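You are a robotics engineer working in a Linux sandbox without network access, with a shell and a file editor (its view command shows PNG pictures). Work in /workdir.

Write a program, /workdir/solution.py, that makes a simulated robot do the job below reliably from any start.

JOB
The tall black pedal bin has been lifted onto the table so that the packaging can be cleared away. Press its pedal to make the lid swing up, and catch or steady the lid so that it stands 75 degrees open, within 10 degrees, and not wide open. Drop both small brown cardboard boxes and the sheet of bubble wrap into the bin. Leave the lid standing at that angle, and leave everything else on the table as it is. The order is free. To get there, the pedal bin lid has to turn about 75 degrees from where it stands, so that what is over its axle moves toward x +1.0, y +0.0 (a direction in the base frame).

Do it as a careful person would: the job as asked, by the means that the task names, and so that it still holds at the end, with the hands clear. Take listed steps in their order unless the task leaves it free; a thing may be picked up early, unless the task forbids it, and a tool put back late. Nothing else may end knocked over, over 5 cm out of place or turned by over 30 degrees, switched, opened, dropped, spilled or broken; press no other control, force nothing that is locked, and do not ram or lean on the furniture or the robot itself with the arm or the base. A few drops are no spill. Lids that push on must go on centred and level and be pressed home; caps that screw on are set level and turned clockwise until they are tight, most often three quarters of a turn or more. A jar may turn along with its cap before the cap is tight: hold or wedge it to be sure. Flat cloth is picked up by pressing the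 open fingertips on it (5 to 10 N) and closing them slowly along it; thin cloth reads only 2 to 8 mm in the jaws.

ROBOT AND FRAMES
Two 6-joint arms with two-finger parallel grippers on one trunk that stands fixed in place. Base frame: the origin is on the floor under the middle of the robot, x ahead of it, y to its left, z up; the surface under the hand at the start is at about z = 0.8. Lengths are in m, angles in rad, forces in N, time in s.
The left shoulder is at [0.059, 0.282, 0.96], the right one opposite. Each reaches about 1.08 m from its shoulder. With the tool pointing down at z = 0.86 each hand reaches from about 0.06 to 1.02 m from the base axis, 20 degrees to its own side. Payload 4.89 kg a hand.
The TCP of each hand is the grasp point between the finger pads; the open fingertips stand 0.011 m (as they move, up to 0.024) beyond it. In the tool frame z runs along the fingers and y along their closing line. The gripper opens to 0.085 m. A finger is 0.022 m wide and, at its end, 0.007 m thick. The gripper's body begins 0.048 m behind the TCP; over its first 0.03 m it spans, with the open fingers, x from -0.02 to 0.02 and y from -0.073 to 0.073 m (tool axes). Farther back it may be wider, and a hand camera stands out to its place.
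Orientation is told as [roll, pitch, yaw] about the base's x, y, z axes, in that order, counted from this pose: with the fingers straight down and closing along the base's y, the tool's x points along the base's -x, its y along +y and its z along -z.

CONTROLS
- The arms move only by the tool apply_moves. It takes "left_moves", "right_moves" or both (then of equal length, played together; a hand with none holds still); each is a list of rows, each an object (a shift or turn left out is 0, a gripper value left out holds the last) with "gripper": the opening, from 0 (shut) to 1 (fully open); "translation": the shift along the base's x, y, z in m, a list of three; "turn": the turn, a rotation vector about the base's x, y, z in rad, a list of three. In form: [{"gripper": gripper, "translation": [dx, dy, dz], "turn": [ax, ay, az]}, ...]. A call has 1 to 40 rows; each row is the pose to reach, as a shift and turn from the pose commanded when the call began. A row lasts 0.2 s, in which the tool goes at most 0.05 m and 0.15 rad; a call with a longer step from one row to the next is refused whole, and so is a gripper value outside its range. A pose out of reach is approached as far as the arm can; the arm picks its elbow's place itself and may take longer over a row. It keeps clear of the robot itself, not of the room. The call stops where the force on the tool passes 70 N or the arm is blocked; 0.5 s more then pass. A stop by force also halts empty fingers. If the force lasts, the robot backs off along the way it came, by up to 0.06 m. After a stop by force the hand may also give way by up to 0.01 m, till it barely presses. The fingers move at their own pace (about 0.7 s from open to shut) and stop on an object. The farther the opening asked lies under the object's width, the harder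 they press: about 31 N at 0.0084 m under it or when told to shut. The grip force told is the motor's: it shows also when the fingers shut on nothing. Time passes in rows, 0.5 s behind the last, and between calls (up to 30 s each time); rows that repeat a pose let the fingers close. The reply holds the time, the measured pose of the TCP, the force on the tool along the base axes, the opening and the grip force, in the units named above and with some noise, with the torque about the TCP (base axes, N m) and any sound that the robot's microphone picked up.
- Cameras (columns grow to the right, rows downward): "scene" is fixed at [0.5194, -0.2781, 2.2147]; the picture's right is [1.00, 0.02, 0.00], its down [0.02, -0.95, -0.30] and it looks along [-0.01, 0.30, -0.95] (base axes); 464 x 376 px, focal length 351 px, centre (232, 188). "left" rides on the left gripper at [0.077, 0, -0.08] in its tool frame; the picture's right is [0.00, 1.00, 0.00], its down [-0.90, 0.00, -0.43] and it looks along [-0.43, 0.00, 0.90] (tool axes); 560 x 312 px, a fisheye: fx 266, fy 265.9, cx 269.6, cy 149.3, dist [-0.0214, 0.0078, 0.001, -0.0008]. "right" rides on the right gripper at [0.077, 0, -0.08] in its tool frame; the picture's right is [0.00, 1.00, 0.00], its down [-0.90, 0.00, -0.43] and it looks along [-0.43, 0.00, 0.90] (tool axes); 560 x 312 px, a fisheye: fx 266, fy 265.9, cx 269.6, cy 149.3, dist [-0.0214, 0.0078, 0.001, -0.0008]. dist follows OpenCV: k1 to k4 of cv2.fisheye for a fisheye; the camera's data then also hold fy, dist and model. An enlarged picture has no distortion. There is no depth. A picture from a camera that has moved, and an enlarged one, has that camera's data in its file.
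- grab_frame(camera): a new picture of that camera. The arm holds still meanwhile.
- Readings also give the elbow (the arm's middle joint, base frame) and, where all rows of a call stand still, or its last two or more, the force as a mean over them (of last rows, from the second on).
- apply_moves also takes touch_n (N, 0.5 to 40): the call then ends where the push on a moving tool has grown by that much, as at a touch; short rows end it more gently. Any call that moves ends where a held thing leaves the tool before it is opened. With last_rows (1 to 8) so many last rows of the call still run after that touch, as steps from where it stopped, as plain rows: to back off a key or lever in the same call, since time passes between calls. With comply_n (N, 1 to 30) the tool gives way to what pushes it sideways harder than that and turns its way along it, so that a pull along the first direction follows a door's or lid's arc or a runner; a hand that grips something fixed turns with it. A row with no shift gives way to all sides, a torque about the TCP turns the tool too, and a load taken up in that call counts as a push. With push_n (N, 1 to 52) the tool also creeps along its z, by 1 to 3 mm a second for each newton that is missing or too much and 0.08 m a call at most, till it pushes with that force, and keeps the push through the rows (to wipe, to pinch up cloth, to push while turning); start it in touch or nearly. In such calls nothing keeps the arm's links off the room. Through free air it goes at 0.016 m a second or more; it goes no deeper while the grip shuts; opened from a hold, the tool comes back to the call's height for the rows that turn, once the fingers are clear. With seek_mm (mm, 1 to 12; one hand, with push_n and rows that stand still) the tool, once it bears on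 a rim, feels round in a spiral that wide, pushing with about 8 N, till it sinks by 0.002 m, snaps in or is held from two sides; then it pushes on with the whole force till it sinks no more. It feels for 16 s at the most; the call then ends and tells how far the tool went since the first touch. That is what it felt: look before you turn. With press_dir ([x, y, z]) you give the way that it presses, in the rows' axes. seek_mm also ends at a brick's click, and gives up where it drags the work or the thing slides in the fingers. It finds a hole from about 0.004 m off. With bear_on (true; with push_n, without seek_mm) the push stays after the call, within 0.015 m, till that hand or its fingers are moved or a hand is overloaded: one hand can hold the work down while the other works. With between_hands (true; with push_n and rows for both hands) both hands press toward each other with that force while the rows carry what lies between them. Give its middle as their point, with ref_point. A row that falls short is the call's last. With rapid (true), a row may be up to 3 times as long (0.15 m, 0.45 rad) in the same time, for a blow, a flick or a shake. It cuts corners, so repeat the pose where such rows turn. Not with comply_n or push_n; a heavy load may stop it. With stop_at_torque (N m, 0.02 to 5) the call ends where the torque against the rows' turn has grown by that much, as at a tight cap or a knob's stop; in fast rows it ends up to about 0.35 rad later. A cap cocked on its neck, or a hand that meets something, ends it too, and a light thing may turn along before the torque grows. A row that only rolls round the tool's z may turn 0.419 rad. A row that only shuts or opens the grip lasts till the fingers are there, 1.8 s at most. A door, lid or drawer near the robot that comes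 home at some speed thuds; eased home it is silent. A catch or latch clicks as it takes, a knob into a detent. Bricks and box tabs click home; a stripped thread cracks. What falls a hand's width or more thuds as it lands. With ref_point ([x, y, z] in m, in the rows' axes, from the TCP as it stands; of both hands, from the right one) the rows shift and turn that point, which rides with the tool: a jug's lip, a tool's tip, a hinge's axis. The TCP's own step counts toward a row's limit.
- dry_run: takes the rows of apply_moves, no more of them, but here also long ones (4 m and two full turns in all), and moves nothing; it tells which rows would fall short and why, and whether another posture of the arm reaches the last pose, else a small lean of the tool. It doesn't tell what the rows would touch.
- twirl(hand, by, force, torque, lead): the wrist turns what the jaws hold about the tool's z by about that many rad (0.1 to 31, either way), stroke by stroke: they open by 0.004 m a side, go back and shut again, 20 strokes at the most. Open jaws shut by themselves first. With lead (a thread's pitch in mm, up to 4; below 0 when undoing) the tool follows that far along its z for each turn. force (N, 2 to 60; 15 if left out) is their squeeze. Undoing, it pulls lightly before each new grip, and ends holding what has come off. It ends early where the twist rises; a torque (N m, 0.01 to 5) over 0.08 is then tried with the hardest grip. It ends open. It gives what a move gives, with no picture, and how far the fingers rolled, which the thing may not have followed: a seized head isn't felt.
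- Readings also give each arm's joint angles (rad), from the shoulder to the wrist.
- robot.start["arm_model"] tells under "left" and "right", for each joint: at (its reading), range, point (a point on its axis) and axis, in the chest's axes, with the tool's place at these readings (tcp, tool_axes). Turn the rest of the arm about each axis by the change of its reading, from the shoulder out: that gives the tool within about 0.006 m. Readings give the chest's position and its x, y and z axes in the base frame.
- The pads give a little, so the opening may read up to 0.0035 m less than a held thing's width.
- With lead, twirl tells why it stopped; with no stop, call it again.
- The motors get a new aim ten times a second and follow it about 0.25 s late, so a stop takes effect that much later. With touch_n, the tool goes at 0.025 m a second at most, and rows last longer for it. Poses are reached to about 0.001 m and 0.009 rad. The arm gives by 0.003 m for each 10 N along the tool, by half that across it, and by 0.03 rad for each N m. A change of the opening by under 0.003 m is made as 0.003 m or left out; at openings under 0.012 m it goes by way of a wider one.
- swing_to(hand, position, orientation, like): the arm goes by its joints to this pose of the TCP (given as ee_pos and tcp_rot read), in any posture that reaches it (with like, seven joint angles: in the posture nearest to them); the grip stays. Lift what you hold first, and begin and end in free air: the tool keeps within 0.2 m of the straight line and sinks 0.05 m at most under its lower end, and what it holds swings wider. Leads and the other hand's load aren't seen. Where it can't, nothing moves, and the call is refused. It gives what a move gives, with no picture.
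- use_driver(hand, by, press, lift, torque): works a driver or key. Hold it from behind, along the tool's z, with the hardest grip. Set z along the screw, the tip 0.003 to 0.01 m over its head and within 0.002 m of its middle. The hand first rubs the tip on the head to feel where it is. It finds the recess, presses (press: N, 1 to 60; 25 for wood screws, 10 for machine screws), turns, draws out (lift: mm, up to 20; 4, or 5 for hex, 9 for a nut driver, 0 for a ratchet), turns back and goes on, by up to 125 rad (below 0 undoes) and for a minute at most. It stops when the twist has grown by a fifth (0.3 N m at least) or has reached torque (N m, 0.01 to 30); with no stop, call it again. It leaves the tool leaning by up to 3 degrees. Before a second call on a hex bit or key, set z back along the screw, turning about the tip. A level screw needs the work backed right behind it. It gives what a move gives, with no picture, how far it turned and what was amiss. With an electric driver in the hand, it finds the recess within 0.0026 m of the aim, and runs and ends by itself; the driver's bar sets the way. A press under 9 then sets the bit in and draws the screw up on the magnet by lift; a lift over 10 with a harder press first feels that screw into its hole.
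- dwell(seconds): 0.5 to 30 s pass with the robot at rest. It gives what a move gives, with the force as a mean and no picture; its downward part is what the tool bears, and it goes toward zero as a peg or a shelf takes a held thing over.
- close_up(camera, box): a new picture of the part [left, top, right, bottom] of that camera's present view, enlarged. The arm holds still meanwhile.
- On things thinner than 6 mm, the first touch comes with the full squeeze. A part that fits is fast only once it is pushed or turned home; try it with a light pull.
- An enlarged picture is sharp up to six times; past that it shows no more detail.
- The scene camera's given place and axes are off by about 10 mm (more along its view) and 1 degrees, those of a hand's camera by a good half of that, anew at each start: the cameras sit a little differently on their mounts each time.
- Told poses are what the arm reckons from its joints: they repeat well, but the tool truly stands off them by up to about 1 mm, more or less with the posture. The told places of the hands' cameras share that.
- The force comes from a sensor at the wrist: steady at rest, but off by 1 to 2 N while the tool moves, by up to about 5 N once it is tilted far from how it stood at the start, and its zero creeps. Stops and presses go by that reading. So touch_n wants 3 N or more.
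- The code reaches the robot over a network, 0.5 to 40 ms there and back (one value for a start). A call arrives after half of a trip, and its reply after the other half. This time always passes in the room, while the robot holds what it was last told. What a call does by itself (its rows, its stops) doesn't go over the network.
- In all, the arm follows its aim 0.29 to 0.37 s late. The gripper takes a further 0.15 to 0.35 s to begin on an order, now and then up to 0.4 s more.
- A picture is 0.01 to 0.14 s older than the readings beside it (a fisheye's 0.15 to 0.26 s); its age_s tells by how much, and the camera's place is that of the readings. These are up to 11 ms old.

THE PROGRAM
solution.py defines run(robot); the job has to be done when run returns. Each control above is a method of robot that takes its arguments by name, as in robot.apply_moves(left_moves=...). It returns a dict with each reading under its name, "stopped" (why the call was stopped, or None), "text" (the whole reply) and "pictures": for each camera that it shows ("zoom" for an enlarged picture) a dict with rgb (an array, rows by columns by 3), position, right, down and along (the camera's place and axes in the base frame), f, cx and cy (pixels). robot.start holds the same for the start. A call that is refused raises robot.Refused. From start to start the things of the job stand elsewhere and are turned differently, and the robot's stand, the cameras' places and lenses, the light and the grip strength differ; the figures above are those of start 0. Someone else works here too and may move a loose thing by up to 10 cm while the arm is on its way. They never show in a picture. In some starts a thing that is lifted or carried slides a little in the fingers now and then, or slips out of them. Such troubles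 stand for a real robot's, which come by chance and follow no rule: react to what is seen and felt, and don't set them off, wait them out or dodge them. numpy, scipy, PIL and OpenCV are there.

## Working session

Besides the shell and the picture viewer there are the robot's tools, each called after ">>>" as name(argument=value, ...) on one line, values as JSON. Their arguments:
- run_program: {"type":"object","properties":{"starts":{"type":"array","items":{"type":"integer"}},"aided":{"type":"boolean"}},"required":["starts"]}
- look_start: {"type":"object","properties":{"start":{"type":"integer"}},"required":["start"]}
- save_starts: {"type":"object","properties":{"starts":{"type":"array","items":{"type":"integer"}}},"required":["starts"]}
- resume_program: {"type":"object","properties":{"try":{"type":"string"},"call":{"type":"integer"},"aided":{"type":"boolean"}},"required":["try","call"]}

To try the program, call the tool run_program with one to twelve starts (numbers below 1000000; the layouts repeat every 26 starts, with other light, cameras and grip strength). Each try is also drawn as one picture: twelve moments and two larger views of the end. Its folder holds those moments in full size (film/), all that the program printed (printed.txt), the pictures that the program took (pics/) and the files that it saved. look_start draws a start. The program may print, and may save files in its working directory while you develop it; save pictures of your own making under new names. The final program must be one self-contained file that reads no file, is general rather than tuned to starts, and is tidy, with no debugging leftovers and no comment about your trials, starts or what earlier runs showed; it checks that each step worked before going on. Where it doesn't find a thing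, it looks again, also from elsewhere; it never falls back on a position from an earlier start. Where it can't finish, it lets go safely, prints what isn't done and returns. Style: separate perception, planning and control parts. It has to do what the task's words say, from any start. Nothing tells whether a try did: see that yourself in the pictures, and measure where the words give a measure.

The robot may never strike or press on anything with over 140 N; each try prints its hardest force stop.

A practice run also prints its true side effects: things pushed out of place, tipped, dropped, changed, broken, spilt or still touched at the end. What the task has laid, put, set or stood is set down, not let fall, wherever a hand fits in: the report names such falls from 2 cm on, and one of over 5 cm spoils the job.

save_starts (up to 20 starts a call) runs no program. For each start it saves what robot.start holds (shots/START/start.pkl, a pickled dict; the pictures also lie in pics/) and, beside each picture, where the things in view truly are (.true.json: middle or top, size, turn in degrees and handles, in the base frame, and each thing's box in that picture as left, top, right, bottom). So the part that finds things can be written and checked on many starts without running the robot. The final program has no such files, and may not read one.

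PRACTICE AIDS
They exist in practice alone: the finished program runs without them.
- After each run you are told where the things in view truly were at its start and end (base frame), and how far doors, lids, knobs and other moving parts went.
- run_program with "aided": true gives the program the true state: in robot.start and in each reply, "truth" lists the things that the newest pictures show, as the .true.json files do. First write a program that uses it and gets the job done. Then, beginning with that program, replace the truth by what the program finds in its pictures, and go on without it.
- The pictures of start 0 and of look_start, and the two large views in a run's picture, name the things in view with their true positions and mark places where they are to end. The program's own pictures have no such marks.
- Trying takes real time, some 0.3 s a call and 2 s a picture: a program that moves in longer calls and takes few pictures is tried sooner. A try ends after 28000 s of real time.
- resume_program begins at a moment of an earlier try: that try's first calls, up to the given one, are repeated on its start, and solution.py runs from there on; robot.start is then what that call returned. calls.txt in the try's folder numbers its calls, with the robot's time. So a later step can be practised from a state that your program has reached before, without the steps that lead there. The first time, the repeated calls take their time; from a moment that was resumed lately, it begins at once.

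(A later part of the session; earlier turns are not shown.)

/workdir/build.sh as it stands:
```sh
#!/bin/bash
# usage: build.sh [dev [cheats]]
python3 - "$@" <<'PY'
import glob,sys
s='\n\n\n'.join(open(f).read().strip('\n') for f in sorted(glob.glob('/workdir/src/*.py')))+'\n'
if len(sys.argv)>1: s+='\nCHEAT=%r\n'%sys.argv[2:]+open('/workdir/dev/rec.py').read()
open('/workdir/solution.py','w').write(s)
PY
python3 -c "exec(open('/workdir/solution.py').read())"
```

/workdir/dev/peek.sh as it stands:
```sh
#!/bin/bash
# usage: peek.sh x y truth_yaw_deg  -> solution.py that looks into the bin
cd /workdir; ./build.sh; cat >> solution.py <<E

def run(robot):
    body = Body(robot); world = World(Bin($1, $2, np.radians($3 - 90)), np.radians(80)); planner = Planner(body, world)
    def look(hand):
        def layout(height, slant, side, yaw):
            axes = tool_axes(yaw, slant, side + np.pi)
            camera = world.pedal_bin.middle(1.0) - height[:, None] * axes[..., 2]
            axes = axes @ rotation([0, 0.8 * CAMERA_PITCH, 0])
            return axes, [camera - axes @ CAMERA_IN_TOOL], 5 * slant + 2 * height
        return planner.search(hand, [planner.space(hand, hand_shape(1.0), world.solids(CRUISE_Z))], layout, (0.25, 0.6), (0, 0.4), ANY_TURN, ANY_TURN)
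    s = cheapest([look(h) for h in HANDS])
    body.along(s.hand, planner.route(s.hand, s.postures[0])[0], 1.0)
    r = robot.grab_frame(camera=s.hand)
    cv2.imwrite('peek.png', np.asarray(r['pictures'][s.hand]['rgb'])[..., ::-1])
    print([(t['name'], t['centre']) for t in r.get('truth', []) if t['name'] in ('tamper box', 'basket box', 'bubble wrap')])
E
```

View /workdir/dev/v.png

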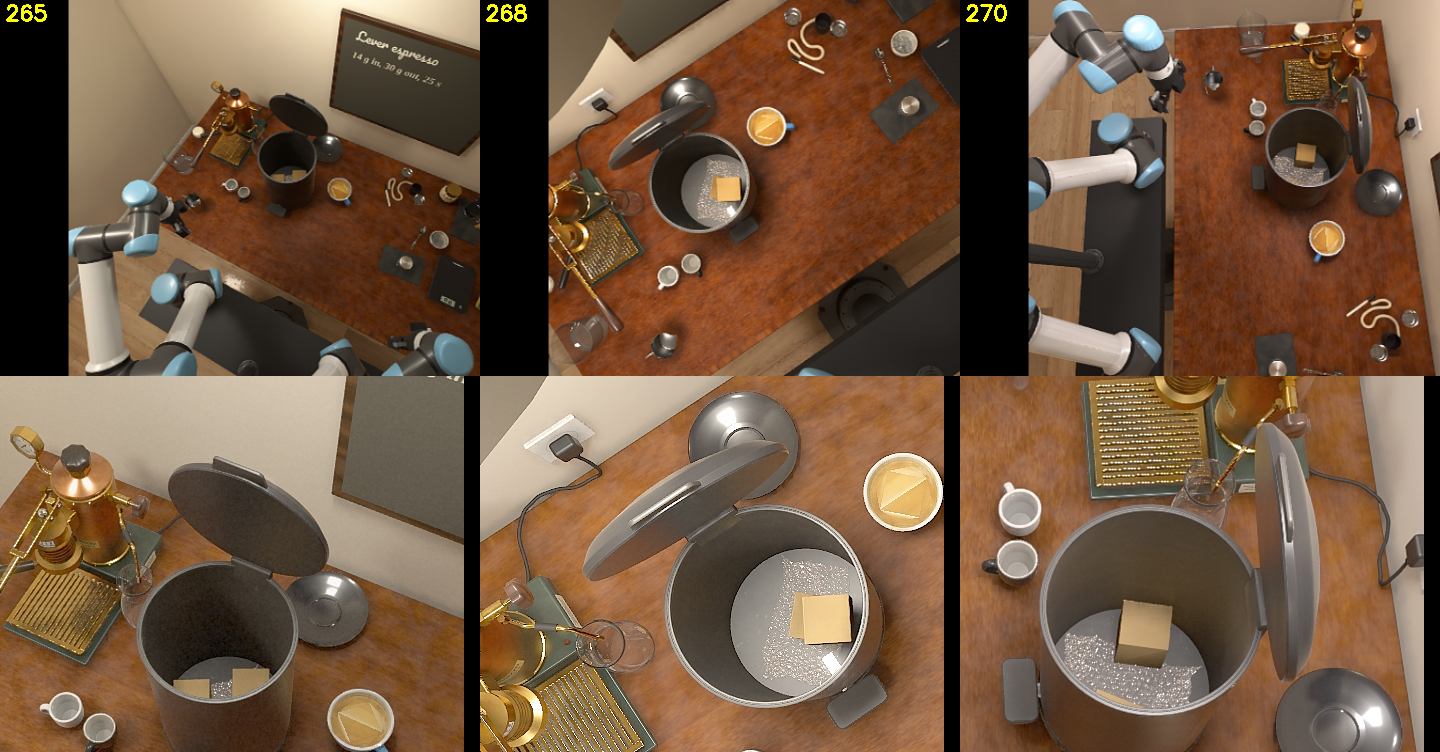

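>>> run_program(starts=[272,273,274,275,276,278,279,280,282,284])

```text
start 272: the program ran to its end; ended at 307 s after 111 calls; force stops 0; side effects: none; picture: runs/033_start272/film.png
truly, at the start (base frame, m): pedal middle [0.58, 0.17, 0.839], turned to -0.0 degrees (shut 0.0, open 6.0); pedal bin lid middle [0.729, 0.17, 1.163], turned to -0.0 degrees (shut 0.0, open 94.0); tamper box middle [0.934, -0.207, 0.834], turned 155.0 degrees; pedal bin middle [0.73, 0.17, 0.972], turned -90.0 degrees; bubble wrap middle [0.694, -0.069, 0.803], its own corners [[0.645, 0.028, 0.809], [0.647, -0.167, 0.809], [0.753, -0.17, 0.803], [0.745, 0.029, 0.803]], 100% lying open; basket box middle [0.471, -0.146, 0.832], turned -176.0 degrees; brew lever middle [0.647, 0.57, 1.048], turned to -0.0 degrees (shut 0.0, open 62.0); basket box lid middle [0.471, -0.15, 0.864], turned to -0.0 degrees (shut 0.0, open 150.0); espresso cup middle [0.575, 0.36, 0.828], turned 180.0 degrees; tamper cap middle [0.61, -0.48, 0.858], turned -90.0 degrees; espresso cup middle [0.59, 0.45, 0.828], turned 110.0 degrees
truly, at the end (base frame, m): pedal middle [0.58, 0.17, 0.839], turned to -0.0 degrees (shut 0.0, open 6.0); pedal bin lid middle [0.846, 0.17, 1.276], turned to 79.5 degrees (shut 0.0, open 94.0); tamper box middle [0.748, 0.17, 0.864], turned 157.0 degrees; pedal bin middle [0.73, 0.17, 0.972], turned -90.0 degrees; bubble wrap middle [0.727, 0.173, 0.828], its own corners [[0.621, 0.183, 0.838], [0.783, 0.081, 0.836], [0.844, 0.168, 0.827], [0.671, 0.267, 0.826]], 100% lying open; basket box middle [0.695, 0.224, 0.863], turned -128.0 degrees; milk pitcher middle [0.43, 0.568, 0.847], turned -90.0 degrees; brew lever middle [0.647, 0.57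, 1.048], turned to -0.0 degrees (shut 0.0, open 62.0)
truly, parts that move: pedal turns from 0 (shut) to 6 (open) degrees: -0 at the start, -0 to 6.5 on the way, -0 at the end; pedal bin lid turns from 0 (shut) to 94 (open) degrees: -0 at the start, -0 to 79.6 on the way, 79.5 at the end; brew lever turns from 0 (shut) to 62 (open) degrees: -0 at the start, -0 to -0 on the way, -0 at the end; basket box lid turns from 0 (shut) to 150 (open) degrees: -0 at the start, -0 to 0.1 on the way, 0.1 at the end; steam wand turns from 0 (shut) to 55 (open) degrees: -0 at the start, -0 to -0 on the way, -0 at the end; tamper box lid turns from 0 (shut) to 150 (open) degrees: -0 at the start, -0 to -0 on the way, -0 at the end; steam knob turns from 0 (shut) to 120 (open) degrees: 0 at the start, 0 to 0 on the way, 0 at the end; piston rod slides from 0 (shut) to 36 (open) mm: -0 at the start, -0 to -0 on the way, -0 at the end
The lid stands at 80.3 degrees.

start 273: the program ran to its end; ended at 288 s after 114 calls; force stops 0; side effects: none; picture: runs/033_start273/film.png
truly, at the start (base frame, m): pedal middle [0.53, 0.27, 0.839], turned to -0.0 degrees (shut 0.0, open 6.0); pedal bin lid middle [0.679, 0.27, 1.163], turned to -0.0 degrees (shut 0.0, open 94.0); tamper box middle [0.663, -0.215, 0.834], turned -174.0 degrees; pedal bin middle [0.68, 0.27, 0.972], turned -90.0 degrees; bubble wrap middle [0.644, 0.031, 0.803], its own corners [[0.595, 0.128, 0.809], [0.597, -0.067, 0.809], [0.703, -0.07, 0.803], [0.695, 0.129, 0.803]], 100% lying open; basket box middle [0.68, -0.112, 0.832], turned -6.0 degrees; tamper cap middle [0.56, -0.38, 0.858], turned -90.0 degrees; tamper box lid middle [0.663, -0.219, 0.868], turned to -0.0 degrees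 (shut 0.0, open 150.0); coffee tamper middle [0.56, -0.38, 0.831], turned -90.0 degrees; brew lever middle [0.597, 0.67, 1.048], turned to -0.0 degrees (shut 0.0, open 62.0); basket box lid middle [0.68, -0.108, 0.864], turned to -0.0 degrees (shut 0.0, open 150.0); espresso cup middle [0.525, 0.46, 0.828], turned 180.0 degrees; tamping mat middle [0.56, -0.38, 0.803], turned -86.0 degrees
truly, at the end (base frame, m): pedal middle [0.53, 0.27, 0.839], turned to -0.0 degrees (shut 0.0, open 6.0); pedal bin lid middle [0.797, 0.27, 1.276], turned to 80.1 degrees (shut 0.0, open 94.0); tamper box middle [0.671, 0.268, 0.864], turned 97.0 degrees; pedal bin middle [0.68, 0.27, 0.972], turned -90.0 degrees; bubble wrap middle [0.687, 0.318, 0.834], its own corners [[0.59, 0.275, 0.836], [0.779, 0.266, 0.842], [0.762, 0.349, 0.884], [0.605, 0.354, 0.87]], 95% lying open; basket box middle [0.685, 0.196, 0.858], turned 4.0 degrees; brew lever middle [0.597, 0.67, 1.048], turned to -0.0 degrees (shut 0.0, open 62.0); tamper cap middle [0.56, -0.38, 0.858], turned -90.0 degrees; milk pitcher middle [0.38, 0.668, 0.847], turned -90.0 degrees; espresso cup middle [0.525, 0.46, 0.828], turned 180.0 degrees
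truly, parts that move: pedal turns from 0 (shut) to 6 (open) degrees: -0 at the start, -0 to 6.5 on the way, -0 at the end; pedal bin lid turns from 0 (shut) to 94 (open) degrees: -0 at the start, -0 to 80.2 on the way, 80.1 at the end; tamper box lid turns from 0 (shut) to 150 (open) degrees: -0 at the start, -0 to 0.1 on the way, 0.1 at the end; brew lever turns from 0 (shut) to 62 (open) degrees: -0 at the start, -0 to -0 on the way, -0 at the end; basket box lid turns from 0 (shut) to 150 (open) degrees: -0 at the start, -0 to 0.7 on the way, 0.7 at the end; steam wand turns from 0 (shut) to 55 (open) degrees: -0 at the start, -0 to -0 on the way, -0 at the end; steam knob turns from 0 (shut) to 120 (open) degrees: 0 at the start, 0 to 0 on the way, 0 at the end; piston rod slides from 0 (shut) to 36 (open) mm: -0 at the start, -0 to -0 on the way, -0 at the end
The lid stands at 80.7 degrees.

start 274: the program ran to its end; ended at 283 s after 113 calls; force stops 0; side effects: none; picture: runs/033_start274/film.png
truly, at the start (base frame, m): pedal middle [0.58, 0.22, 0.839], turned to -0.0 degrees (shut 0.0, open 6.0); pedal bin lid middle [0.729, 0.22, 1.163], turned to -0.0 degrees (shut 0.0, open 94.0); tamper box middle [0.798, -0.37, 0.834], turned -14.0 degrees; pedal bin middle [0.73, 0.22, 0.972], turned -90.0 degrees; bubble wrap middle [0.694, -0.019, 0.803], its own corners [[0.645, 0.078, 0.809], [0.647, -0.117, 0.809], [0.753, -0.12, 0.803], [0.745, 0.079, 0.803]], 100% lying open; basket box middle [0.582, -0.054, 0.832], turned -173.0 degrees; tamper cap middle [0.61, -0.43, 0.858], turned -90.0 degrees; basket box lid middle [0.583, -0.058, 0.864], turned to -0.0 degrees (shut 0.0, open 150.0); coffee tamper middle [0.61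, -0.43, 0.831], turned -90.0 degrees
truly, at the end (base frame, m): pedal middle [0.58, 0.22, 0.839], turned to -0.0 degrees (shut 0.0, open 6.0); pedal bin lid middle [0.847, 0.22, 1.276], turned to 80.0 degrees (shut 0.0, open 94.0); pedal bin middle [0.73, 0.22, 0.972], turned -90.0 degrees; bubble wrap middle [0.722, 0.221, 0.83], its own corners [[0.617, 0.239, 0.84], [0.771, 0.126, 0.836], [0.837, 0.208, 0.827], [0.676, 0.319, 0.838]], 100% lying open; basket box middle [0.798, 0.204, 0.863], turned -21.0 degrees; milk pitcher middle [0.43, 0.618, 0.847], turned -90.0 degrees; brew lever middle [0.647, 0.62, 1.048], turned to -0.0 degrees (shut 0.0, open 62.0)
truly, parts that move: pedal turns from 0 (shut) to 6 (open) degrees: -0 at the start, -0 to 6.5 on the way, -0 at the end; pedal bin lid turns from 0 (shut) to 94 (open) degrees: -0 at the start, -0 to 80.1 on the way, 80 at the end; basket box lid turns from 0 (shut) to 150 (open) degrees: -0 at the start, -0 to 0.1 on the way, 0.1 at the end; brew lever turns from 0 (shut) to 62 (open) degrees: -0 at the start, -0 to -0 on the way, -0 at the end; steam wand turns from 0 (shut) to 55 (open) degrees: -0 at the start, -0 to -0 on the way, -0 at the end; tamper box lid turns from 0 (shut) to 150 (open) degrees: -0 at the start, -0 to 0.5 on the way, -0 at the end; steam knob turns from 0 (shut) to 120 (open) degrees: 0 at the start, 0 to 0 on the way, 0 at the end; piston rod slides from 0 (shut) to 36 (open) mm: -0 at the start, -0 to -0 on the way, -0 at the end
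The lid stands at 80.9 degrees.

start 275: the program ran to its end; ended at 287 s after 115 calls; force stops 0; side effects: none; picture: runs/033_start275/film.png
truly, at the start (base frame, m): pedal middle [0.58, 0.17, 0.839], turned to -0.0 degrees (shut 0.0, open 6.0); pedal bin lid middle [0.729, 0.17, 1.163], turned to -0.0 degrees (shut 0.0, open 94.0); tamper box middle [0.77, -0.311, 0.834], turned -26.0 degrees; pedal bin middle [0.73, 0.17, 0.972], turned -90.0 degrees; bubble wrap middle [0.694, -0.069, 0.803], its own corners [[0.645, 0.028, 0.809], [0.647, -0.167, 0.809], [0.753, -0.17, 0.803], [0.745, 0.029, 0.803]], 100% lying open; basket box middle [0.399, -0.116, 0.832], turned -31.0 degrees; brew lever middle [0.647, 0.57, 1.048], turned to -0.0 degrees (shut 0.0, open 62.0); espresso cup middle [0.575, 0.36, 0.828], turned 180.0 degrees; basket box lid middle [0.401, -0.112, 0.864], turned to -0.0 degrees (shut 0.0, open 150.0); tamper cap middle [0.61, -0.48, 0.858], turned -90.0 degrees; espresso cup middle [0.59, 0.45, 0.828], turned 110.0 degrees; tamper box lid middle [0.772, -0.307, 0.868], turned to -0.0 degrees (shut 0.0, open 150.0)
truly, at the end (base frame, m): pedal middle [0.58, 0.17, 0.839], turned to -0.0 degrees (shut 0.0, open 6.0); pedal bin lid middle [0.85, 0.17, 1.276], turned to 81.5 degrees (shut 0.0, open 94.0); tamper box middle [0.75, 0.184, 0.864], turned 47.0 degrees; pedal bin middle [0.73, 0.17, 0.972], turned -90.0 degrees; bubble wrap middle [0.728, 0.17, 0.829], its own corners [[0.622, 0.183, 0.84], [0.78, 0.078, 0.843], [0.845, 0.162, 0.832], [0.676, 0.267, 0.83]], 100% lying open; basket box middle [0.698, 0.115, 0.863], turned -136.0 degrees; milk pitcher middle [0.43, 0.568, 0.847], turned -90.0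 degrees; brew lever middle [0.647, 0.57, 1.048], turned to -0.0 degrees (shut 0.0, open 62.0)
truly, parts that move: pedal turns from 0 (shut) to 6 (open) degrees: -0 at the start, -0 to 6.5 on the way, -0 at the end; pedal bin lid turns from 0 (shut) to 94 (open) degrees: -0 at the start, -0 to 81.6 on the way, 81.5 at the end; brew lever turns from 0 (shut) to 62 (open) degrees: -0 at the start, -0 to -0 on the way, -0 at the end; basket box lid turns from 0 (shut) to 150 (open) degrees: -0 at the start, -0 to 1.9 on the way, 1.9 at the end; tamper box lid turns from 0 (shut) to 150 (open) degrees: -0 at the start, -0 to -0 on the way, -0 at the end; steam wand turns from 0 (shut) to 55 (open) degrees: -0 at the start, -0 to -0 on the way, -0 at the end; steam knob turns from 0 (shut) to 120 (open) degrees: 0 at the start, 0 to 0 on the way, 0 at the end; piston rod slides from 0 (shut) to 36 (open) mm: -0 at the start, -0 to -0 on the way, -0 at the end
The lid stands at 80.9 degrees.

start 276: the program ran to its end; ended at 285 s after 113 calls; force stops 0; side effects: none; picture: runs/033_start276/film.png
truly, at the start (base frame, m): pedal middle [0.58, 0.22, 0.839], turned to -0.0 degrees (shut 0.0, open 6.0); pedal bin lid middle [0.729, 0.22, 1.163], turned to -0.0 degrees (shut 0.0, open 94.0); tamper box middle [0.713, -0.213, 0.834], turned -118.0 degrees; pedal bin middle [0.73, 0.22, 0.972], turned -90.0 degrees; bubble wrap middle [0.694, -0.019, 0.803], its own corners [[0.645, 0.078, 0.809], [0.647, -0.117, 0.809], [0.753, -0.12, 0.803], [0.745, 0.079, 0.803]], 100% lying open; basket box middle [0.356, -0.029, 0.832], turned 133.0 degrees; brew lever middle [0.647, 0.62, 1.048], turned to -0.0 degrees (shut 0.0, open 62.0); tamper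 cap middle [0.61, -0.43, 0.858], turned -90.0 degrees; tamper box lid middle [0.717, -0.215, 0.868], turned to -0.0 degrees (shut 0.0, open 150.0); espresso cup middle [0.575, 0.41, 0.828], turned 180.0 degrees; coffee tamper middle [0.61, -0.43, 0.831], turned -90.0 degrees
truly, at the end (base frame, m): pedal middle [0.58, 0.22, 0.839], turned to -0.0 degrees (shut 0.0, open 6.0); pedal bin lid middle [0.847, 0.22, 1.276], turned to 80.0 degrees (shut 0.0, open 94.0); tamper box middle [0.676, 0.184, 0.925], turned -132.0 degrees; pedal bin middle [0.73, 0.22, 0.972], turned -90.0 degrees; bubble wrap middle [0.73, 0.223, 0.833], its own corners [[0.63, 0.238, 0.856], [0.773, 0.131, 0.855], [0.844, 0.208, 0.841], [0.684, 0.321, 0.843]], 100% lying open; basket box middle [0.718, 0.219, 0.862], turned 138.0 degrees; milk pitcher middle [0.43, 0.618, 0.847], turned -90.0 degrees; brew lever middle [0.647, 0.62, 1.048], turned to -0.0 degrees (shut 0.0, open 62.0)
truly, parts that move: pedal turns from 0 (shut) to 6 (open) degrees: -0 at the start, -0 to 6.5 on the way, -0 at the end; pedal bin lid turns from 0 (shut) to 94 (open) degrees: -0 at the start, -0 to 80 on the way, 80 at the end; brew lever turns from 0 (shut) to 62 (open) degrees: -0 at the start, -0 to -0 on the way, -0 at the end; tamper box lid turns from 0 (shut) to 150 (open) degrees: -0 at the start, -0 to 3 on the way, -0 at the end; basket box lid turns from 0 (shut) to 150 (open) degrees: -0 at the start, -0 to -0 on the way, -0 at the end; steam wand turns from 0 (shut) to 55 (open) degrees: -0 at the start, -0 to -0 on the way, -0 at the end; steam knob turns from 0 (shut) to 120 (open) degrees: 0 at the start, 0 to 0 on the way, 0 at the end; piston rod slides from 0 (shut) to 36 (open) mm: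 -0 at the start, -0 to -0 on the way, -0 at the end
The lid stands at 81.1 degrees.

start 278: the program ran to its end; ended at 284 s after 114 calls; force stops 0; side effects: none; picture: runs/033_start278/film.png
truly, at the start (base frame, m): pedal middle [0.58, 0.22, 0.839], turned to -0.0 degrees (shut 0.0, open 6.0); pedal bin lid middle [0.729, 0.22, 1.163], turned to -0.0 degrees (shut 0.0, open 94.0); tamper box middle [0.778, -0.308, 0.834], turned -173.0 degrees; pedal bin middle [0.73, 0.22, 0.972], turned -90.0 degrees; bubble wrap middle [0.694, -0.019, 0.803], its own corners [[0.645, 0.078, 0.809], [0.647, -0.117, 0.809], [0.753, -0.12, 0.803], [0.745, 0.079, 0.803]], 100% lying open; basket box middle [0.57, -0.083, 0.832], turned -165.0 degrees; brew lever middle [0.647, 0.62, 1.048], turned to -0.0 degrees (shut 0.0, open 62.0); tamper cap middle [0.61, -0.43, 0.858], turned -90.0 degrees; basket box lid middle [0.571, -0.087, 0.864], turned to -0.0 degrees (shut 0.0, open 150.0); espresso cup middle [0.575, 0.41, 0.828], turned 180.0 degrees; coffee tamper middle [0.61, -0.43, 0.831], turned -90.0 degrees
truly, at the end (base frame, m): pedal middle [0.58, 0.22, 0.839], turned to -0.0 degrees (shut 0.0, open 6.0); pedal bin lid middle [0.846, 0.22, 1.276], turned to 79.5 degrees (shut 0.0, open 94.0); tamper box middle [0.798, 0.212, 0.863], turned 137.0 degrees; pedal bin middle [0.73, 0.22, 0.972], turned -90.0 degrees; bubble wrap middle [0.722, 0.212, 0.83], its own corners [[0.621, 0.222, 0.852], [0.776, 0.118, 0.83], [0.838, 0.205, 0.827], [0.669, 0.308, 0.837]], 100% lying open; basket box middle [0.701, 0.158, 0.864], turned 69.0 degrees; milk pitcher middle [0.43, 0.618, 0.847], turned -90.0 degrees; brew lever middle [0.647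, 0.62, 1.048], turned to -0.0 degrees (shut 0.0, open 62.0)
truly, parts that move: pedal turns from 0 (shut) to 6 (open) degrees: -0 at the start, -0 to 6.5 on the way, -0 at the end; pedal bin lid turns from 0 (shut) to 94 (open) degrees: -0 at the start, -0 to 79.6 on the way, 79.5 at the end; brew lever turns from 0 (shut) to 62 (open) degrees: -0 at the start, -0 to -0 on the way, -0 at the end; basket box lid turns from 0 (shut) to 150 (open) degrees: -0 at the start, -0 to 2.9 on the way, 2.9 at the end; tamper box lid turns from 0 (shut) to 150 (open) degrees: -0 at the start, -0 to 2.7 on the way, 2.7 at the end; steam wand turns from 0 (shut) to 55 (open) degrees: -0 at the start, -0 to -0 on the way, -0 at the end; steam knob turns from 0 (shut) to 120 (open) degrees: 0 at the start, 0 to 0 on the way, 0 at the end; piston rod slides from 0 (shut) to 36 (open) mm: -0 at the start, -0 to -0 on the way, -0 at the end
The lid stands at 80.9 degrees.

start 279: the program ran to its end; ended at 295 s after 119 calls; force stops 0; side effects: none; picture: runs/033_start279/film.png
truly, at the start (base frame, m): pedal middle [0.53, 0.22, 0.839], turned to -0.0 degrees (shut 0.0, open 6.0); pedal bin lid middle [0.679, 0.22, 1.163], turned to -0.0 degrees (shut 0.0, open 94.0); tamper box middle [0.711, -0.329, 0.834], turned 165.0 degrees; pedal bin middle [0.68, 0.22, 0.972], turned -90.0 degrees; bubble wrap middle [0.644, -0.019, 0.803], its own corners [[0.595, 0.078, 0.809], [0.597, -0.117, 0.809], [0.703, -0.12, 0.803], [0.695, 0.079, 0.803]], 100% lying open; basket box middle [0.495, -0.252, 0.832], turned -96.0 degrees; basket box lid middle [0.499, -0.252, 0.864], turned to -0.0 degrees (shut 0.0, open 150.0); brew lever middle [0.597, 0.62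, 1.048], turned to -0.0 degrees (shut 0.0, open 62.0); tamper cap middle [0.56, -0.43, 0.858], turned -90.0 degrees; tamper box lid middle [0.71, -0.333, 0.868], turned to -0.0 degrees (shut 0.0, open 150.0); espresso cup middle [0.525, 0.41, 0.828], turned 180.0 degrees; coffee tamper middle [0.56, -0.43, 0.831], turned -90.0 degrees
truly, at the end (base frame, m): pedal middle [0.53, 0.22, 0.839], turned to -0.0 degrees (shut 0.0, open 6.0); pedal bin lid middle [0.796, 0.22, 1.276], turned to 79.6 degrees (shut 0.0, open 94.0); tamper box middle [0.635, 0.167, 0.861], turned 133.0 degrees; pedal bin middle [0.68, 0.22, 0.972], turned -90.0 degrees; bubble wrap middle [0.681, 0.228, 0.831], its own corners [[0.58, 0.238, 0.855], [0.732, 0.136, 0.842], [0.796, 0.219, 0.827], [0.631, 0.324, 0.844]], 100% lying open; basket box middle [0.698, 0.269, 0.864], turned -30.0 degrees; brew lever middle [0.597, 0.62, 1.048], turned to -0.0 degrees (shut 0.0, open 62.0); milk pitcher middle [0.38, 0.618, 0.847], turned -90.0 degrees; tamper cap middle [0.56, -0.43, 0.858], turned -90.0 degrees; espresso cup middle [0.525, 0.41, 0.828], turned 180.0 degrees; espresso cup middle [0.54, 0.5, 0.828], turned 110.0 degrees
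truly, parts that move: pedal turns from 0 (shut) to 6 (open) degrees: -0 at the start, -0 to 6.5 on the way, -0 at the end; pedal bin lid turns from 0 (shut) to 94 (open) degrees: -0 at the start, -0 to 79.7 on the way, 79.6 at the end; basket box lid turns from 0 (shut) to 150 (open) degrees: -0 at the start, -0 to 6.1 on the way, 6.1 at the end; brew lever turns from 0 (shut) to 62 (open) degrees: -0 at the start, -0 to -0 on the way, -0 at the end; tamper box lid turns from 0 (shut) to 150 (open) degrees: -0 at the start, -0 to 12.2 on the way, 4 at the end; steam wand turns from 0 (shut) to 55 (open) degrees: -0 at the start, -0 to -0 on the way, -0 at the end; steam knob turns from 0 (shut) to 120 (open) degrees: 0 at the start, 0 to 0 on the way, 0 at the end
The lid stands at 80.7 degrees.

start 280: the program ran to its end; ended at 329 s after 134 calls; force stops 0; side effects: none; picture: runs/033_start280/film.png
truly, at the start (base frame, m): pedal middle [0.58, 0.27, 0.839], turned to -0.0 degrees (shut 0.0, open 6.0); pedal bin lid middle [0.729, 0.27, 1.163], turned to -0.0 degrees (shut 0.0, open 94.0); tamper box middle [0.767, -0.314, 0.834], turned -111.0 degrees; pedal bin middle [0.73, 0.27, 0.972], turned -90.0 degrees; bubble wrap middle [0.694, 0.031, 0.803], its own corners [[0.645, 0.128, 0.809], [0.647, -0.067, 0.809], [0.753, -0.07, 0.803], [0.745, 0.129, 0.803]], 100% lying open; basket box middle [0.432, -0.295, 0.832], turned 50.0 degrees; basket box lid middle [0.429, -0.292, 0.864], turned to -0.0 degrees (shut 0.0, open 150.0); tamper cap middle [0.61, -0.38, 0.858], turned -90.0 degrees; coffee tamper middle [0.61, -0.38, 0.831], turned -90.0 degrees; espresso cup middle [0.575, 0.46, 0.828], turned 180.0 degrees; tamper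 box lid middle [0.771, -0.316, 0.868], turned to -0.0 degrees (shut 0.0, open 150.0); tamping mat middle [0.61, -0.38, 0.803], turned -86.0 degrees; brew lever middle [0.647, 0.67, 1.048], turned to -0.0 degrees (shut 0.0, open 62.0)
truly, at the end (base frame, m): pedal middle [0.58, 0.27, 0.839], turned to -0.0 degrees (shut 0.0, open 6.0); pedal bin lid middle [0.847, 0.27, 1.276], turned to 80.0 degrees (shut 0.0, open 94.0); tamper box middle [0.665, 0.287, 0.93], turned -11.0 degrees; pedal bin middle [0.73, 0.27, 0.972], turned -90.0 degrees; bubble wrap middle [0.729, 0.276, 0.83], its own corners [[0.626, 0.277, 0.844], [0.789, 0.188, 0.834], [0.845, 0.278, 0.828], [0.669, 0.365, 0.834]], 100% lying open; basket box middle [0.715, 0.28, 0.871], turned 54.0 degrees; milk pitcher middle [0.43, 0.668, 0.847], turned -90.0 degrees
truly, parts that move: pedal turns from 0 (shut) to 6 (open) degrees: -0 at the start, -0 to 6.5 on the way, -0 at the end; pedal bin lid turns from 0 (shut) to 94 (open) degrees: -0 at the start, -0 to 80.1 on the way, 80 at the end; basket box lid turns from 0 (shut) to 150 (open) degrees: -0 at the start, -0 to 2.6 on the way, 2.6 at the end; tamper box lid turns from 0 (shut) to 150 (open) degrees: -0 at the start, -0 to 5.4 on the way, 0.7 at the end; brew lever turns from 0 (shut) to 62 (open) degrees: -0 at the start, -0 to -0 on the way, -0 at the end; steam wand turns from 0 (shut) to 55 (open) degrees: -0 at the start, -0 to -0 on the way, -0 at the end; steam knob turns from 0 (shut) to 120 (open) degrees: 0 at the start, 0 to 0 on the way, 0 at the end; kitchen scale tare button slides from 0 (shut) to 2 (open) mm: -0 at the start, -0 to -0 on the way, -0 at the end
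Looking again, as the right hand's move stopped in row 19 (right hand): the held thing left the tool.
Looking again, as the box slipped out of the fingers.
The lid stands at 80.6 degrees.

start 282: the program ran to its end; ended at 287 s after 113 calls; force stops 0; side effects: none; picture: runs/033_start282/film.png
truly, at the start (base frame, m): pedal middle [0.581, 0.227, 0.839], turned to -0.0 degrees (shut 0.0, open 6.0); pedal bin lid middle [0.727, 0.198, 1.163], turned to -0.0 degrees (shut 0.0, open 94.0); tamper box middle [0.712, -0.378, 0.834], turned 36.0 degrees; pedal bin middle [0.728, 0.198, 0.972], turned -101.0 degrees; bubble wrap middle [0.644, -0.069, 0.803], its own corners [[0.595, 0.028, 0.809], [0.597, -0.167, 0.809], [0.703, -0.17, 0.803], [0.695, 0.029, 0.803]], 100% lying open; basket box middle [0.362, -0.279, 0.832], turned 132.0 degrees; brew lever middle [0.597, 0.57, 1.048], turned to -0.0 degrees (shut 0.0, open 62.0); basket box lid middle [0.359, -0.282, 0.864], turned to -0.0 degrees (shut 0.0, open 150.0); espresso cup middle [0.525, 0.36, 0.828], turned 180.0 degrees; tamper box lid middle [0.709, -0.375, 0.868], turned to -0.0 degrees (shut 0.0, open 150.0); tamper cap middle [0.56, -0.48, 0.858], turned -90.0 degrees; piston rod middle [0.782, 0.57, 1.072], slid to -0.0 (shut 0.0, open 0.036); espresso cup middle [0.54, 0.45, 0.828], turned 110.0 degrees; coffee tamper middle [0.56, -0.48, 0.831], turned -90.0 degrees
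truly, at the end (base frame, m): pedal middle [0.581, 0.227, 0.839], turned to -0.0 degrees (shut 0.0, open 6.0); pedal bin lid middle [0.845, 0.175, 1.276], turned to 80.9 degrees (shut 0.0, open 94.0); pedal bin middle [0.728, 0.198, 0.972], turned -101.0 degrees; bubble wrap middle [0.723, 0.204, 0.831], its own corners [[0.626, 0.24, 0.849], [0.749, 0.102, 0.846], [0.833, 0.167, 0.836], [0.697, 0.308, 0.839]], 100% lying open; basket box middle [0.734, 0.253, 0.861], turned 144.0 degrees; brew lever middle [0.597, 0.57, 1.048], turned to -0.0 degrees (shut 0.0, open 62.0); milk pitcher middle [0.38, 0.568, 0.847], turned -90.0 degrees; tamper cap middle [0.56, -0.48, 0.858], turned -90.0 degrees; espresso cup middle [0.525, 0.36, 0.828], turned 180.0 degrees; espresso cup middle [0.54, 0.45, 0.828], turned 110.0 degrees
truly, parts that move: pedal turns from 0 (shut) to 6 (open) degrees: -0 at the start, -0 to 6.5 on the way, -0 at the end; pedal bin lid turns from 0 (shut) to 94 (open) degrees: -0 at the start, -0 to 80.9 on the way, 80.9 at the end; brew lever turns from 0 (shut) to 62 (open) degrees: -0 at the start, -0 to -0 on the way, -0 at the end; basket box lid turns from 0 (shut) to 150 (open) degrees: -0 at the start, -0 to -0 on the way, -0 at the end; tamper box lid turns from 0 (shut) to 150 (open) degrees: -0 at the start, -0 to 0.7 on the way, -0 at the end; piston rod slides from 0 (shut) to 36 (open) mm: -0 at the start, -0 to -0 on the way, -0 at the end; steam wand turns from 0 (shut) to 55 (open) degrees: -0 at the start, -0 to -0 on the way, -0 at the end; steam knob turns from 0 (shut) to 120 (open) degrees: 0 at the start, 0 to 0 on the way, 0 at the end
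The lid stands at 80.7 degrees.

start 284: the program ran to its end; ended at 282 s after 112 calls; force stops 0; side effects: none; picture: runs/033_start284/film.png
truly, at the start (base frame, m): pedal middle [0.58, 0.27, 0.839], turned to -0.0 degrees (shut 0.0, open 6.0); pedal bin lid middle [0.729, 0.27, 1.163], turned to -0.0 degrees (shut 0.0, open 94.0); tamper box middle [0.602, -0.125, 0.834], turned 70.0 degrees; pedal bin middle [0.73, 0.27, 0.972], turned -90.0 degrees; bubble wrap middle [0.694, 0.031, 0.803], its own corners [[0.645, 0.128, 0.809], [0.647, -0.067, 0.809], [0.753, -0.07, 0.803], [0.745, 0.129, 0.803]], 100% lying open; basket box middle [0.541, 0.139, 0.832], turned -141.0 degrees; tamper cap middle [0.61, -0.38, 0.858], turned -90.0 degrees; tamper box lid middle [0.598, -0.124, 0.868], turned to -0.0 degrees (shut 0.0, open 150.0); coffee tamper middle [0.61, -0.38, 0.831], turned -90.0 degrees; tamping mat middle [0.61, -0.38, 0.803], turned -86.0 degrees
truly, at the end (base frame, m): pedal middle [0.58, 0.27, 0.839], turned to -0.0 degrees (shut 0.0, open 6.0); pedal bin lid middle [0.846, 0.27, 1.276], turned to 79.7 degrees (shut 0.0, open 94.0); tamper box middle [0.741, 0.286, 0.863], turned 113.0 degrees; pedal bin middle [0.73, 0.27, 0.972], turned -90.0 degrees; bubble wrap middle [0.746, 0.258, 0.832], its own corners [[0.646, 0.221, 0.834], [0.822, 0.205, 0.869], [0.838, 0.302, 0.865], [0.656, 0.32, 0.827]], 99% lying open; basket box middle [0.662, 0.289, 0.863], turned -89.0 degrees; milk pitcher middle [0.43, 0.668, 0.847], turned -90.0 degrees
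truly, parts that move: pedal turns from 0 (shut) to 6 (open) degrees: -0 at the start, -0 to 6.5 on the way, -0 at the end; pedal bin lid turns from 0 (shut) to 94 (open) degrees: -0 at the start, -0 to 79.8 on the way, 79.7 at the end; tamper box lid turns from 0 (shut) to 150 (open) degrees: -0 at the start, -0 to -0 on the way, -0 at the end; basket box lid turns from 0 (shut) to 150 (open) degrees: -0 at the start, -0 to -0 on the way, -0 at the end; brew lever turns from 0 (shut) to 62 (open) degrees: -0 at the start, -0 to -0 on the way, -0 at the end; steam wand turns from 0 (shut) to 55 (open) degrees: -0 at the start, -0 to -0 on the way, -0 at the end; steam knob turns from 0 (shut) to 120 (open) degrees: 0 at the start, 0 to 0 on the way, 0 at the end; piston rod slides from 0 (shut) to 36 (open) mm: -0 at the start, -0 to -0 on the way, -0 at the end
The lid stands at 81.1 degrees.
```

```bash
cd /workdir && ls runs/032_start261/pics/*.png | grep -v zoom | tail -12 | tr '\n' ' '; python3 - <<'E'
import glob,cv2,numpy as np
p=[f for f in sorted(glob.glob('/workdir/runs/032_start261/pics/*.png')) if 'zoom' not in f][-10:]
ims=[cv2.resize(cv2.imread(f),(280,156),interpolation=cv2.INTER_AREA) for f in p]
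for i,f in zip(ims,p): cv2.putText(i,f.split('/')[-1][:-4],(3,12),0,0.4,(0,255,255),1)
cv2.imwrite('/workdir/dev/v.png',np.vstack([np.hstack(ims[:5]),np.hstack(ims[5:])]))
E
```

```text
runs/032_start261/pics/089_right.png runs/032_start261/pics/093_right.png runs/032_start261/pics/110_right.png runs/032_start261/pics/114_right.png runs/032_start261/pics/116_right.png runs/032_start261/pics/120_right.png runs/032_start261/pics/143_right.png runs/032_start261/pics/146_right.png runs/032_start261/pics/164_left.png runs/032_start261/pics/168_left.png runs/032_start261/pics/179_left.png runs/032_start261/pics/182_left.png 
```

View /workdir/dev/v.png

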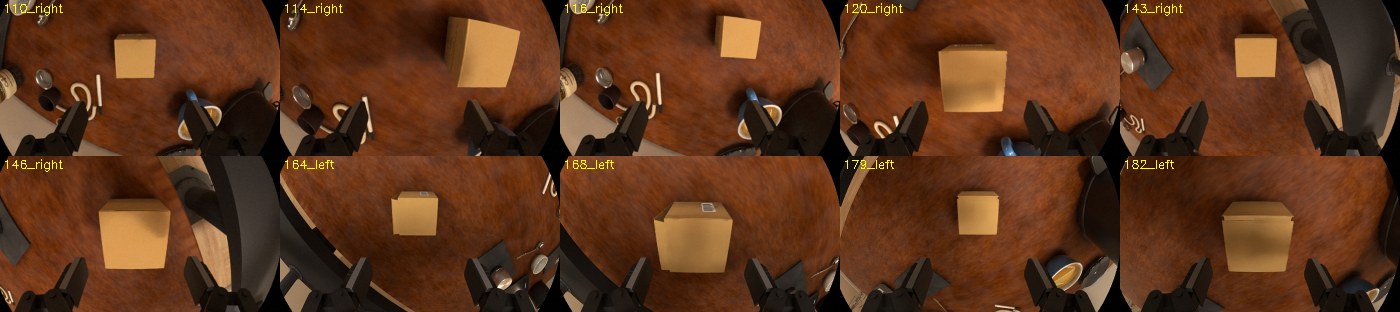

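```bash
cd /workdir && python3 - <<'E'
import glob,cv2,numpy as np
rows=[]
for s in (274,282):
    p=sorted(glob.glob(f'runs/033_start{s}/pics/*.png'))
    f=sorted(glob.glob(f'runs/033_start{s}/film/*.png'))
    ims=[cv2.imread(f[-1]),cv2.imread(p[-5])]
    ims=[cv2.resize(i,(int(i.shape[1]*340/i.shape[0]),340)) for i in ims]
    ims[1]=(255*(ims[1]/255.)**0.6).astype(np.uint8)
    cv2.putText(ims[0],str(s),(5,20),0,0.7,(0,255,255),2)
    W=480; rows.append(np.vstack([np.pad(i[:,:W],((0,0),(0,W-i[:,:W].shape[1]),(0,0))) for i in ims]))
cv2.imwrite('dev/v.png',np.hstack(rows))
E
```

```text
(no output)
```

View /workdir/dev/v.png

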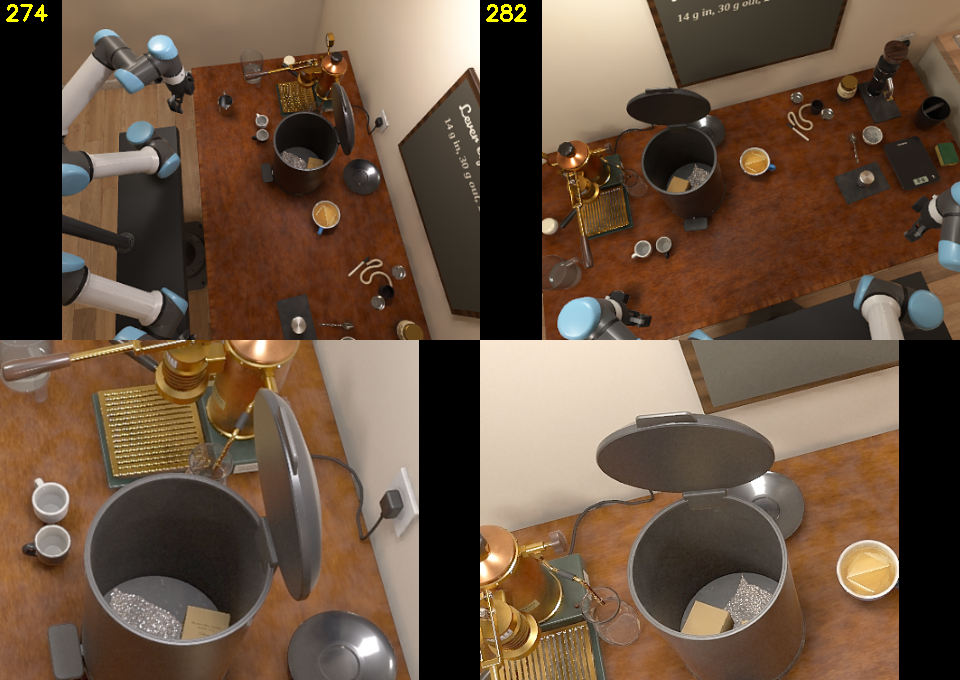

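```bash
cd /workdir && dev/peek.sh 0.73 0.22 -90
```

```text
(no output)
```

>>> resume_program(try="033_start274", call=113, aided=true)

```text
start 274: the program ran to its end; ended at 288 s after 2 calls; force stops 0; side effects: none; picture: runs/034_start274/film.png
truly, at the start (base frame, m): pedal middle [0.58, 0.22, 0.839], turned to -0.0 degrees (shut 0.0, open 6.0); pedal bin lid middle [0.729, 0.22, 1.163], turned to -0.0 degrees (shut 0.0, open 94.0); tamper box middle [0.798, -0.37, 0.834], turned -14.0 degrees; pedal bin middle [0.73, 0.22, 0.972], turned -90.0 degrees; bubble wrap middle [0.694, -0.019, 0.803], its own corners [[0.645, 0.078, 0.809], [0.647, -0.117, 0.809], [0.753, -0.12, 0.803], [0.745, 0.079, 0.803]], 100% lying open; basket box middle [0.582, -0.054, 0.832], turned -173.0 degrees; tamper cap middle [0.61, -0.43, 0.858], turned -90.0 degrees; basket box lid middle [0.583, -0.058, 0.864], turned to -0.0 degrees (shut 0.0, open 150.0); coffee tamper middle [0.61, -0.43, 0.831], turned -90.0 degrees
truly, at the end (base frame, m): pedal middle [0.58, 0.22, 0.839], turned to -0.0 degrees (shut 0.0, open 6.0); pedal bin lid middle [0.847, 0.22, 1.276], turned to 80.0 degrees (shut 0.0, open 94.0); tamper box middle [0.669, 0.188, 0.862], turned -55.0 degrees; pedal bin middle [0.73, 0.22, 0.972], turned -90.0 degrees; bubble wrap middle [0.722, 0.221, 0.83], its own corners [[0.617, 0.239, 0.84], [0.771, 0.126, 0.836], [0.837, 0.208, 0.827], [0.676, 0.319, 0.838]], 100% lying open; basket box middle [0.798, 0.204, 0.863], turned -21.0 degrees; basket box lid middle [0.81, 0.234, 0.859], turned to 0.1 degrees (shut 0.0, open 150.0); latte cup middle [0.806, -0.029, 0.839], turned -90.0 degrees; steam wand middle [0.901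, 0.504, 0.984], turned to -0.0 degrees (shut 0.0, open 55.0); steam knob middle [0.95, 0.5, 1.028], turned to 0.0 degrees (shut 0.0, open 120.0); espresso cup middle [0.575, 0.41, 0.828], turned 180.0 degrees; glass carafe middle [0.854, 0.472, 0.871], turned -90.0 degrees; large saucer middle [1.023, 0.145, 0.813], turned -90.0 degrees
truly, parts that move: pedal turns from 0 (shut) to 6 (open) degrees: -0 at the start, -0 to 6.5 on the way, -0 at the end; pedal bin lid turns from 0 (shut) to 94 (open) degrees: -0 at the start, -0 to 80.1 on the way, 80 at the end; basket box lid turns from 0 (shut) to 150 (open) degrees: -0 at the start, -0 to 0.1 on the way, 0.1 at the end; brew lever turns from 0 (shut) to 62 (open) degrees: -0 at the start, -0 to -0 on the way, -0 at the end; steam wand turns from 0 (shut) to 55 (open) degrees: -0 at the start, -0 to -0 on the way, -0 at the end; tamper box lid turns from 0 (shut) to 150 (open) degrees: -0 at the start, -0 to 0.5 on the way, -0 at the end; steam knob turns from 0 (shut) to 120 (open) degrees: 0 at the start, 0 to 0 on the way, 0 at the end
[('tamper box', [0.669, 0.188, 0.862]), ('bubble wrap', [0.722, 0.221, 0.83]), ('basket box', [0.798, 0.204, 0.863])]
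```

```bash
cd /workdir && dev/peek.sh 0.728 0.198 -101
```

```text
(no output)
```

>>> resume_program(try="033_start282", call=113, aided=true)

```text
start 282: the program ran to its end; ended at 292 s after 2 calls; force stops 0; side effects: none; picture: runs/035_start282/film.png
truly, at the start (base frame, m): pedal middle [0.581, 0.227, 0.839], turned to -0.0 degrees (shut 0.0, open 6.0); pedal bin lid middle [0.727, 0.198, 1.163], turned to -0.0 degrees (shut 0.0, open 94.0); tamper box middle [0.712, -0.378, 0.834], turned 36.0 degrees; pedal bin middle [0.728, 0.198, 0.972], turned -101.0 degrees; bubble wrap middle [0.644, -0.069, 0.803], its own corners [[0.595, 0.028, 0.809], [0.597, -0.167, 0.809], [0.703, -0.17, 0.803], [0.695, 0.029, 0.803]], 100% lying open; basket box middle [0.362, -0.279, 0.832], turned 132.0 degrees; brew lever middle [0.597, 0.57, 1.048], turned to -0.0 degrees (shut 0.0, open 62.0); basket box lid middle [0.359, -0.282, 0.864], turned to -0.0 degrees (shut 0.0, open 150.0); espresso cup middle [0.525, 0.36, 0.828], turned 180.0 degrees; tamper box lid middle [0.709, -0.375, 0.868], turned to -0.0 degrees (shut 0.0, open 150.0); tamper cap middle [0.56, -0.48, 0.858], turned -90.0 degrees; piston rod middle [0.782, 0.57, 1.072], slid to -0.0 (shut 0.0, open 0.036); espresso cup middle [0.54, 0.45, 0.828], turned 110.0 degrees; coffee tamper middle [0.56, -0.48, 0.831], turned -90.0 degrees
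truly, at the end (base frame, m): pedal middle [0.581, 0.227, 0.839], turned to -0.0 degrees (shut 0.0, open 6.0); pedal bin lid middle [0.845, 0.175, 1.276], turned to 80.9 degrees (shut 0.0, open 94.0); tamper box middle [0.679, 0.163, 0.863], turned 81.0 degrees; pedal bin middle [0.728, 0.198, 0.972], turned -101.0 degrees; bubble wrap middle [0.723, 0.204, 0.831], its own corners [[0.626, 0.24, 0.849], [0.749, 0.102, 0.846], [0.833, 0.167, 0.836], [0.697, 0.308, 0.839]], 100% lying open; basket box middle [0.734, 0.253, 0.861], turned 144.0 degrees; tamper box lid middle [0.672, 0.161, 0.896], turned to -0.0 degrees (shut 0.0, open 150.0); basket box lid middle [0.731, 0.25, 0.894], turned to -0.0 degrees (shut 0.0, open 150.0); steam wand middle [0.851, 0.454, 0.984], turned to -0.0 degrees (shut 0.0, open 55.0); steam knob middle [0.9, 0.45, 1.028], turned to 0.0 degrees (shut 0.0, open 120.0); latte cup middle [0.756, -0.079, 0.839], turned -90.0 degrees; glass carafe middle [0.804, 0.422, 0.871], turned -90.0 degrees; espresso cup middle [0.525, 0.36, 0.828], turned 180.0 degrees; large saucer middle [0.973, 0.095, 0.813], turned -90.0 degrees; piston rod middle [0.782, 0.57, 1.072], slid to -0.0 (shut 0.0, open 0.036); tamper cap middle [0.56, -0.48, 0.858], turned -90.0 degrees
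truly, parts that move: pedal turns from 0 (shut) to 6 (open) degrees: -0 at the start, -0 to 6.5 on the way, -0 at the end; pedal bin lid turns from 0 (shut) to 94 (open) degrees: -0 at the start, -0 to 80.9 on the way, 80.9 at the end; brew lever turns from 0 (shut) to 62 (open) degrees: -0 at the start, -0 to -0 on the way, -0 at the end; basket box lid turns from 0 (shut) to 150 (open) degrees: -0 at the start, -0 to -0 on the way, -0 at the end; tamper box lid turns from 0 (shut) to 150 (open) degrees: -0 at the start, -0 to 0.7 on the way, -0 at the end; piston rod slides from 0 (shut) to 36 (open) mm: -0 at the start, -0 to -0 on the way, -0 at the end; steam wand turns from 0 (shut) to 55 (open) degrees: -0 at the start, -0 to -0 on the way, -0 at the end; steam knob turns from 0 (shut) to 120 (open) degrees: 0 at the start, 0 to 0 on the way, 0 at the end
[('tamper box', [0.679, 0.163, 0.863]), ('bubble wrap', [0.723, 0.204, 0.831]), ('basket box', [0.734, 0.253, 0.861])]
```

```bash
cd /workdir && ./build.sh && md5sum solution.py runs/033_start284/solution.py runs/030_start212/solution.py && grep -c "def run" solution.py && tail -12 solution.py && grep -n -i -E "pickle|imwrite|truth|cheat|open\(" solution.py; grep -l "slipped" runs/03[023]_*/printed.txt; cat runs/03[023]_*/printed.txt | grep -c slipped
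```

```text
5705eda11af037e6eecd8831a5918489  solution.py
5705eda11af037e6eecd8831a5918489  runs/033_start284/solution.py
5705eda11af037e6eecd8831a5918489  runs/030_start212/solution.py
1
            print(f"Not done: the lid is at {angle:.0f} degrees.")


def run(robot):
    job = Job(robot)
    for _ in range(MOST_STEPS):
        try:
            if not job.step():
                break
        except Trouble as trouble:
            print(f"Looking again, as {trouble}.")
    job.finish()
runs/032_start261/printed.txt
runs/032_start265/printed.txt
runs/033_start280/printed.txt
4
```

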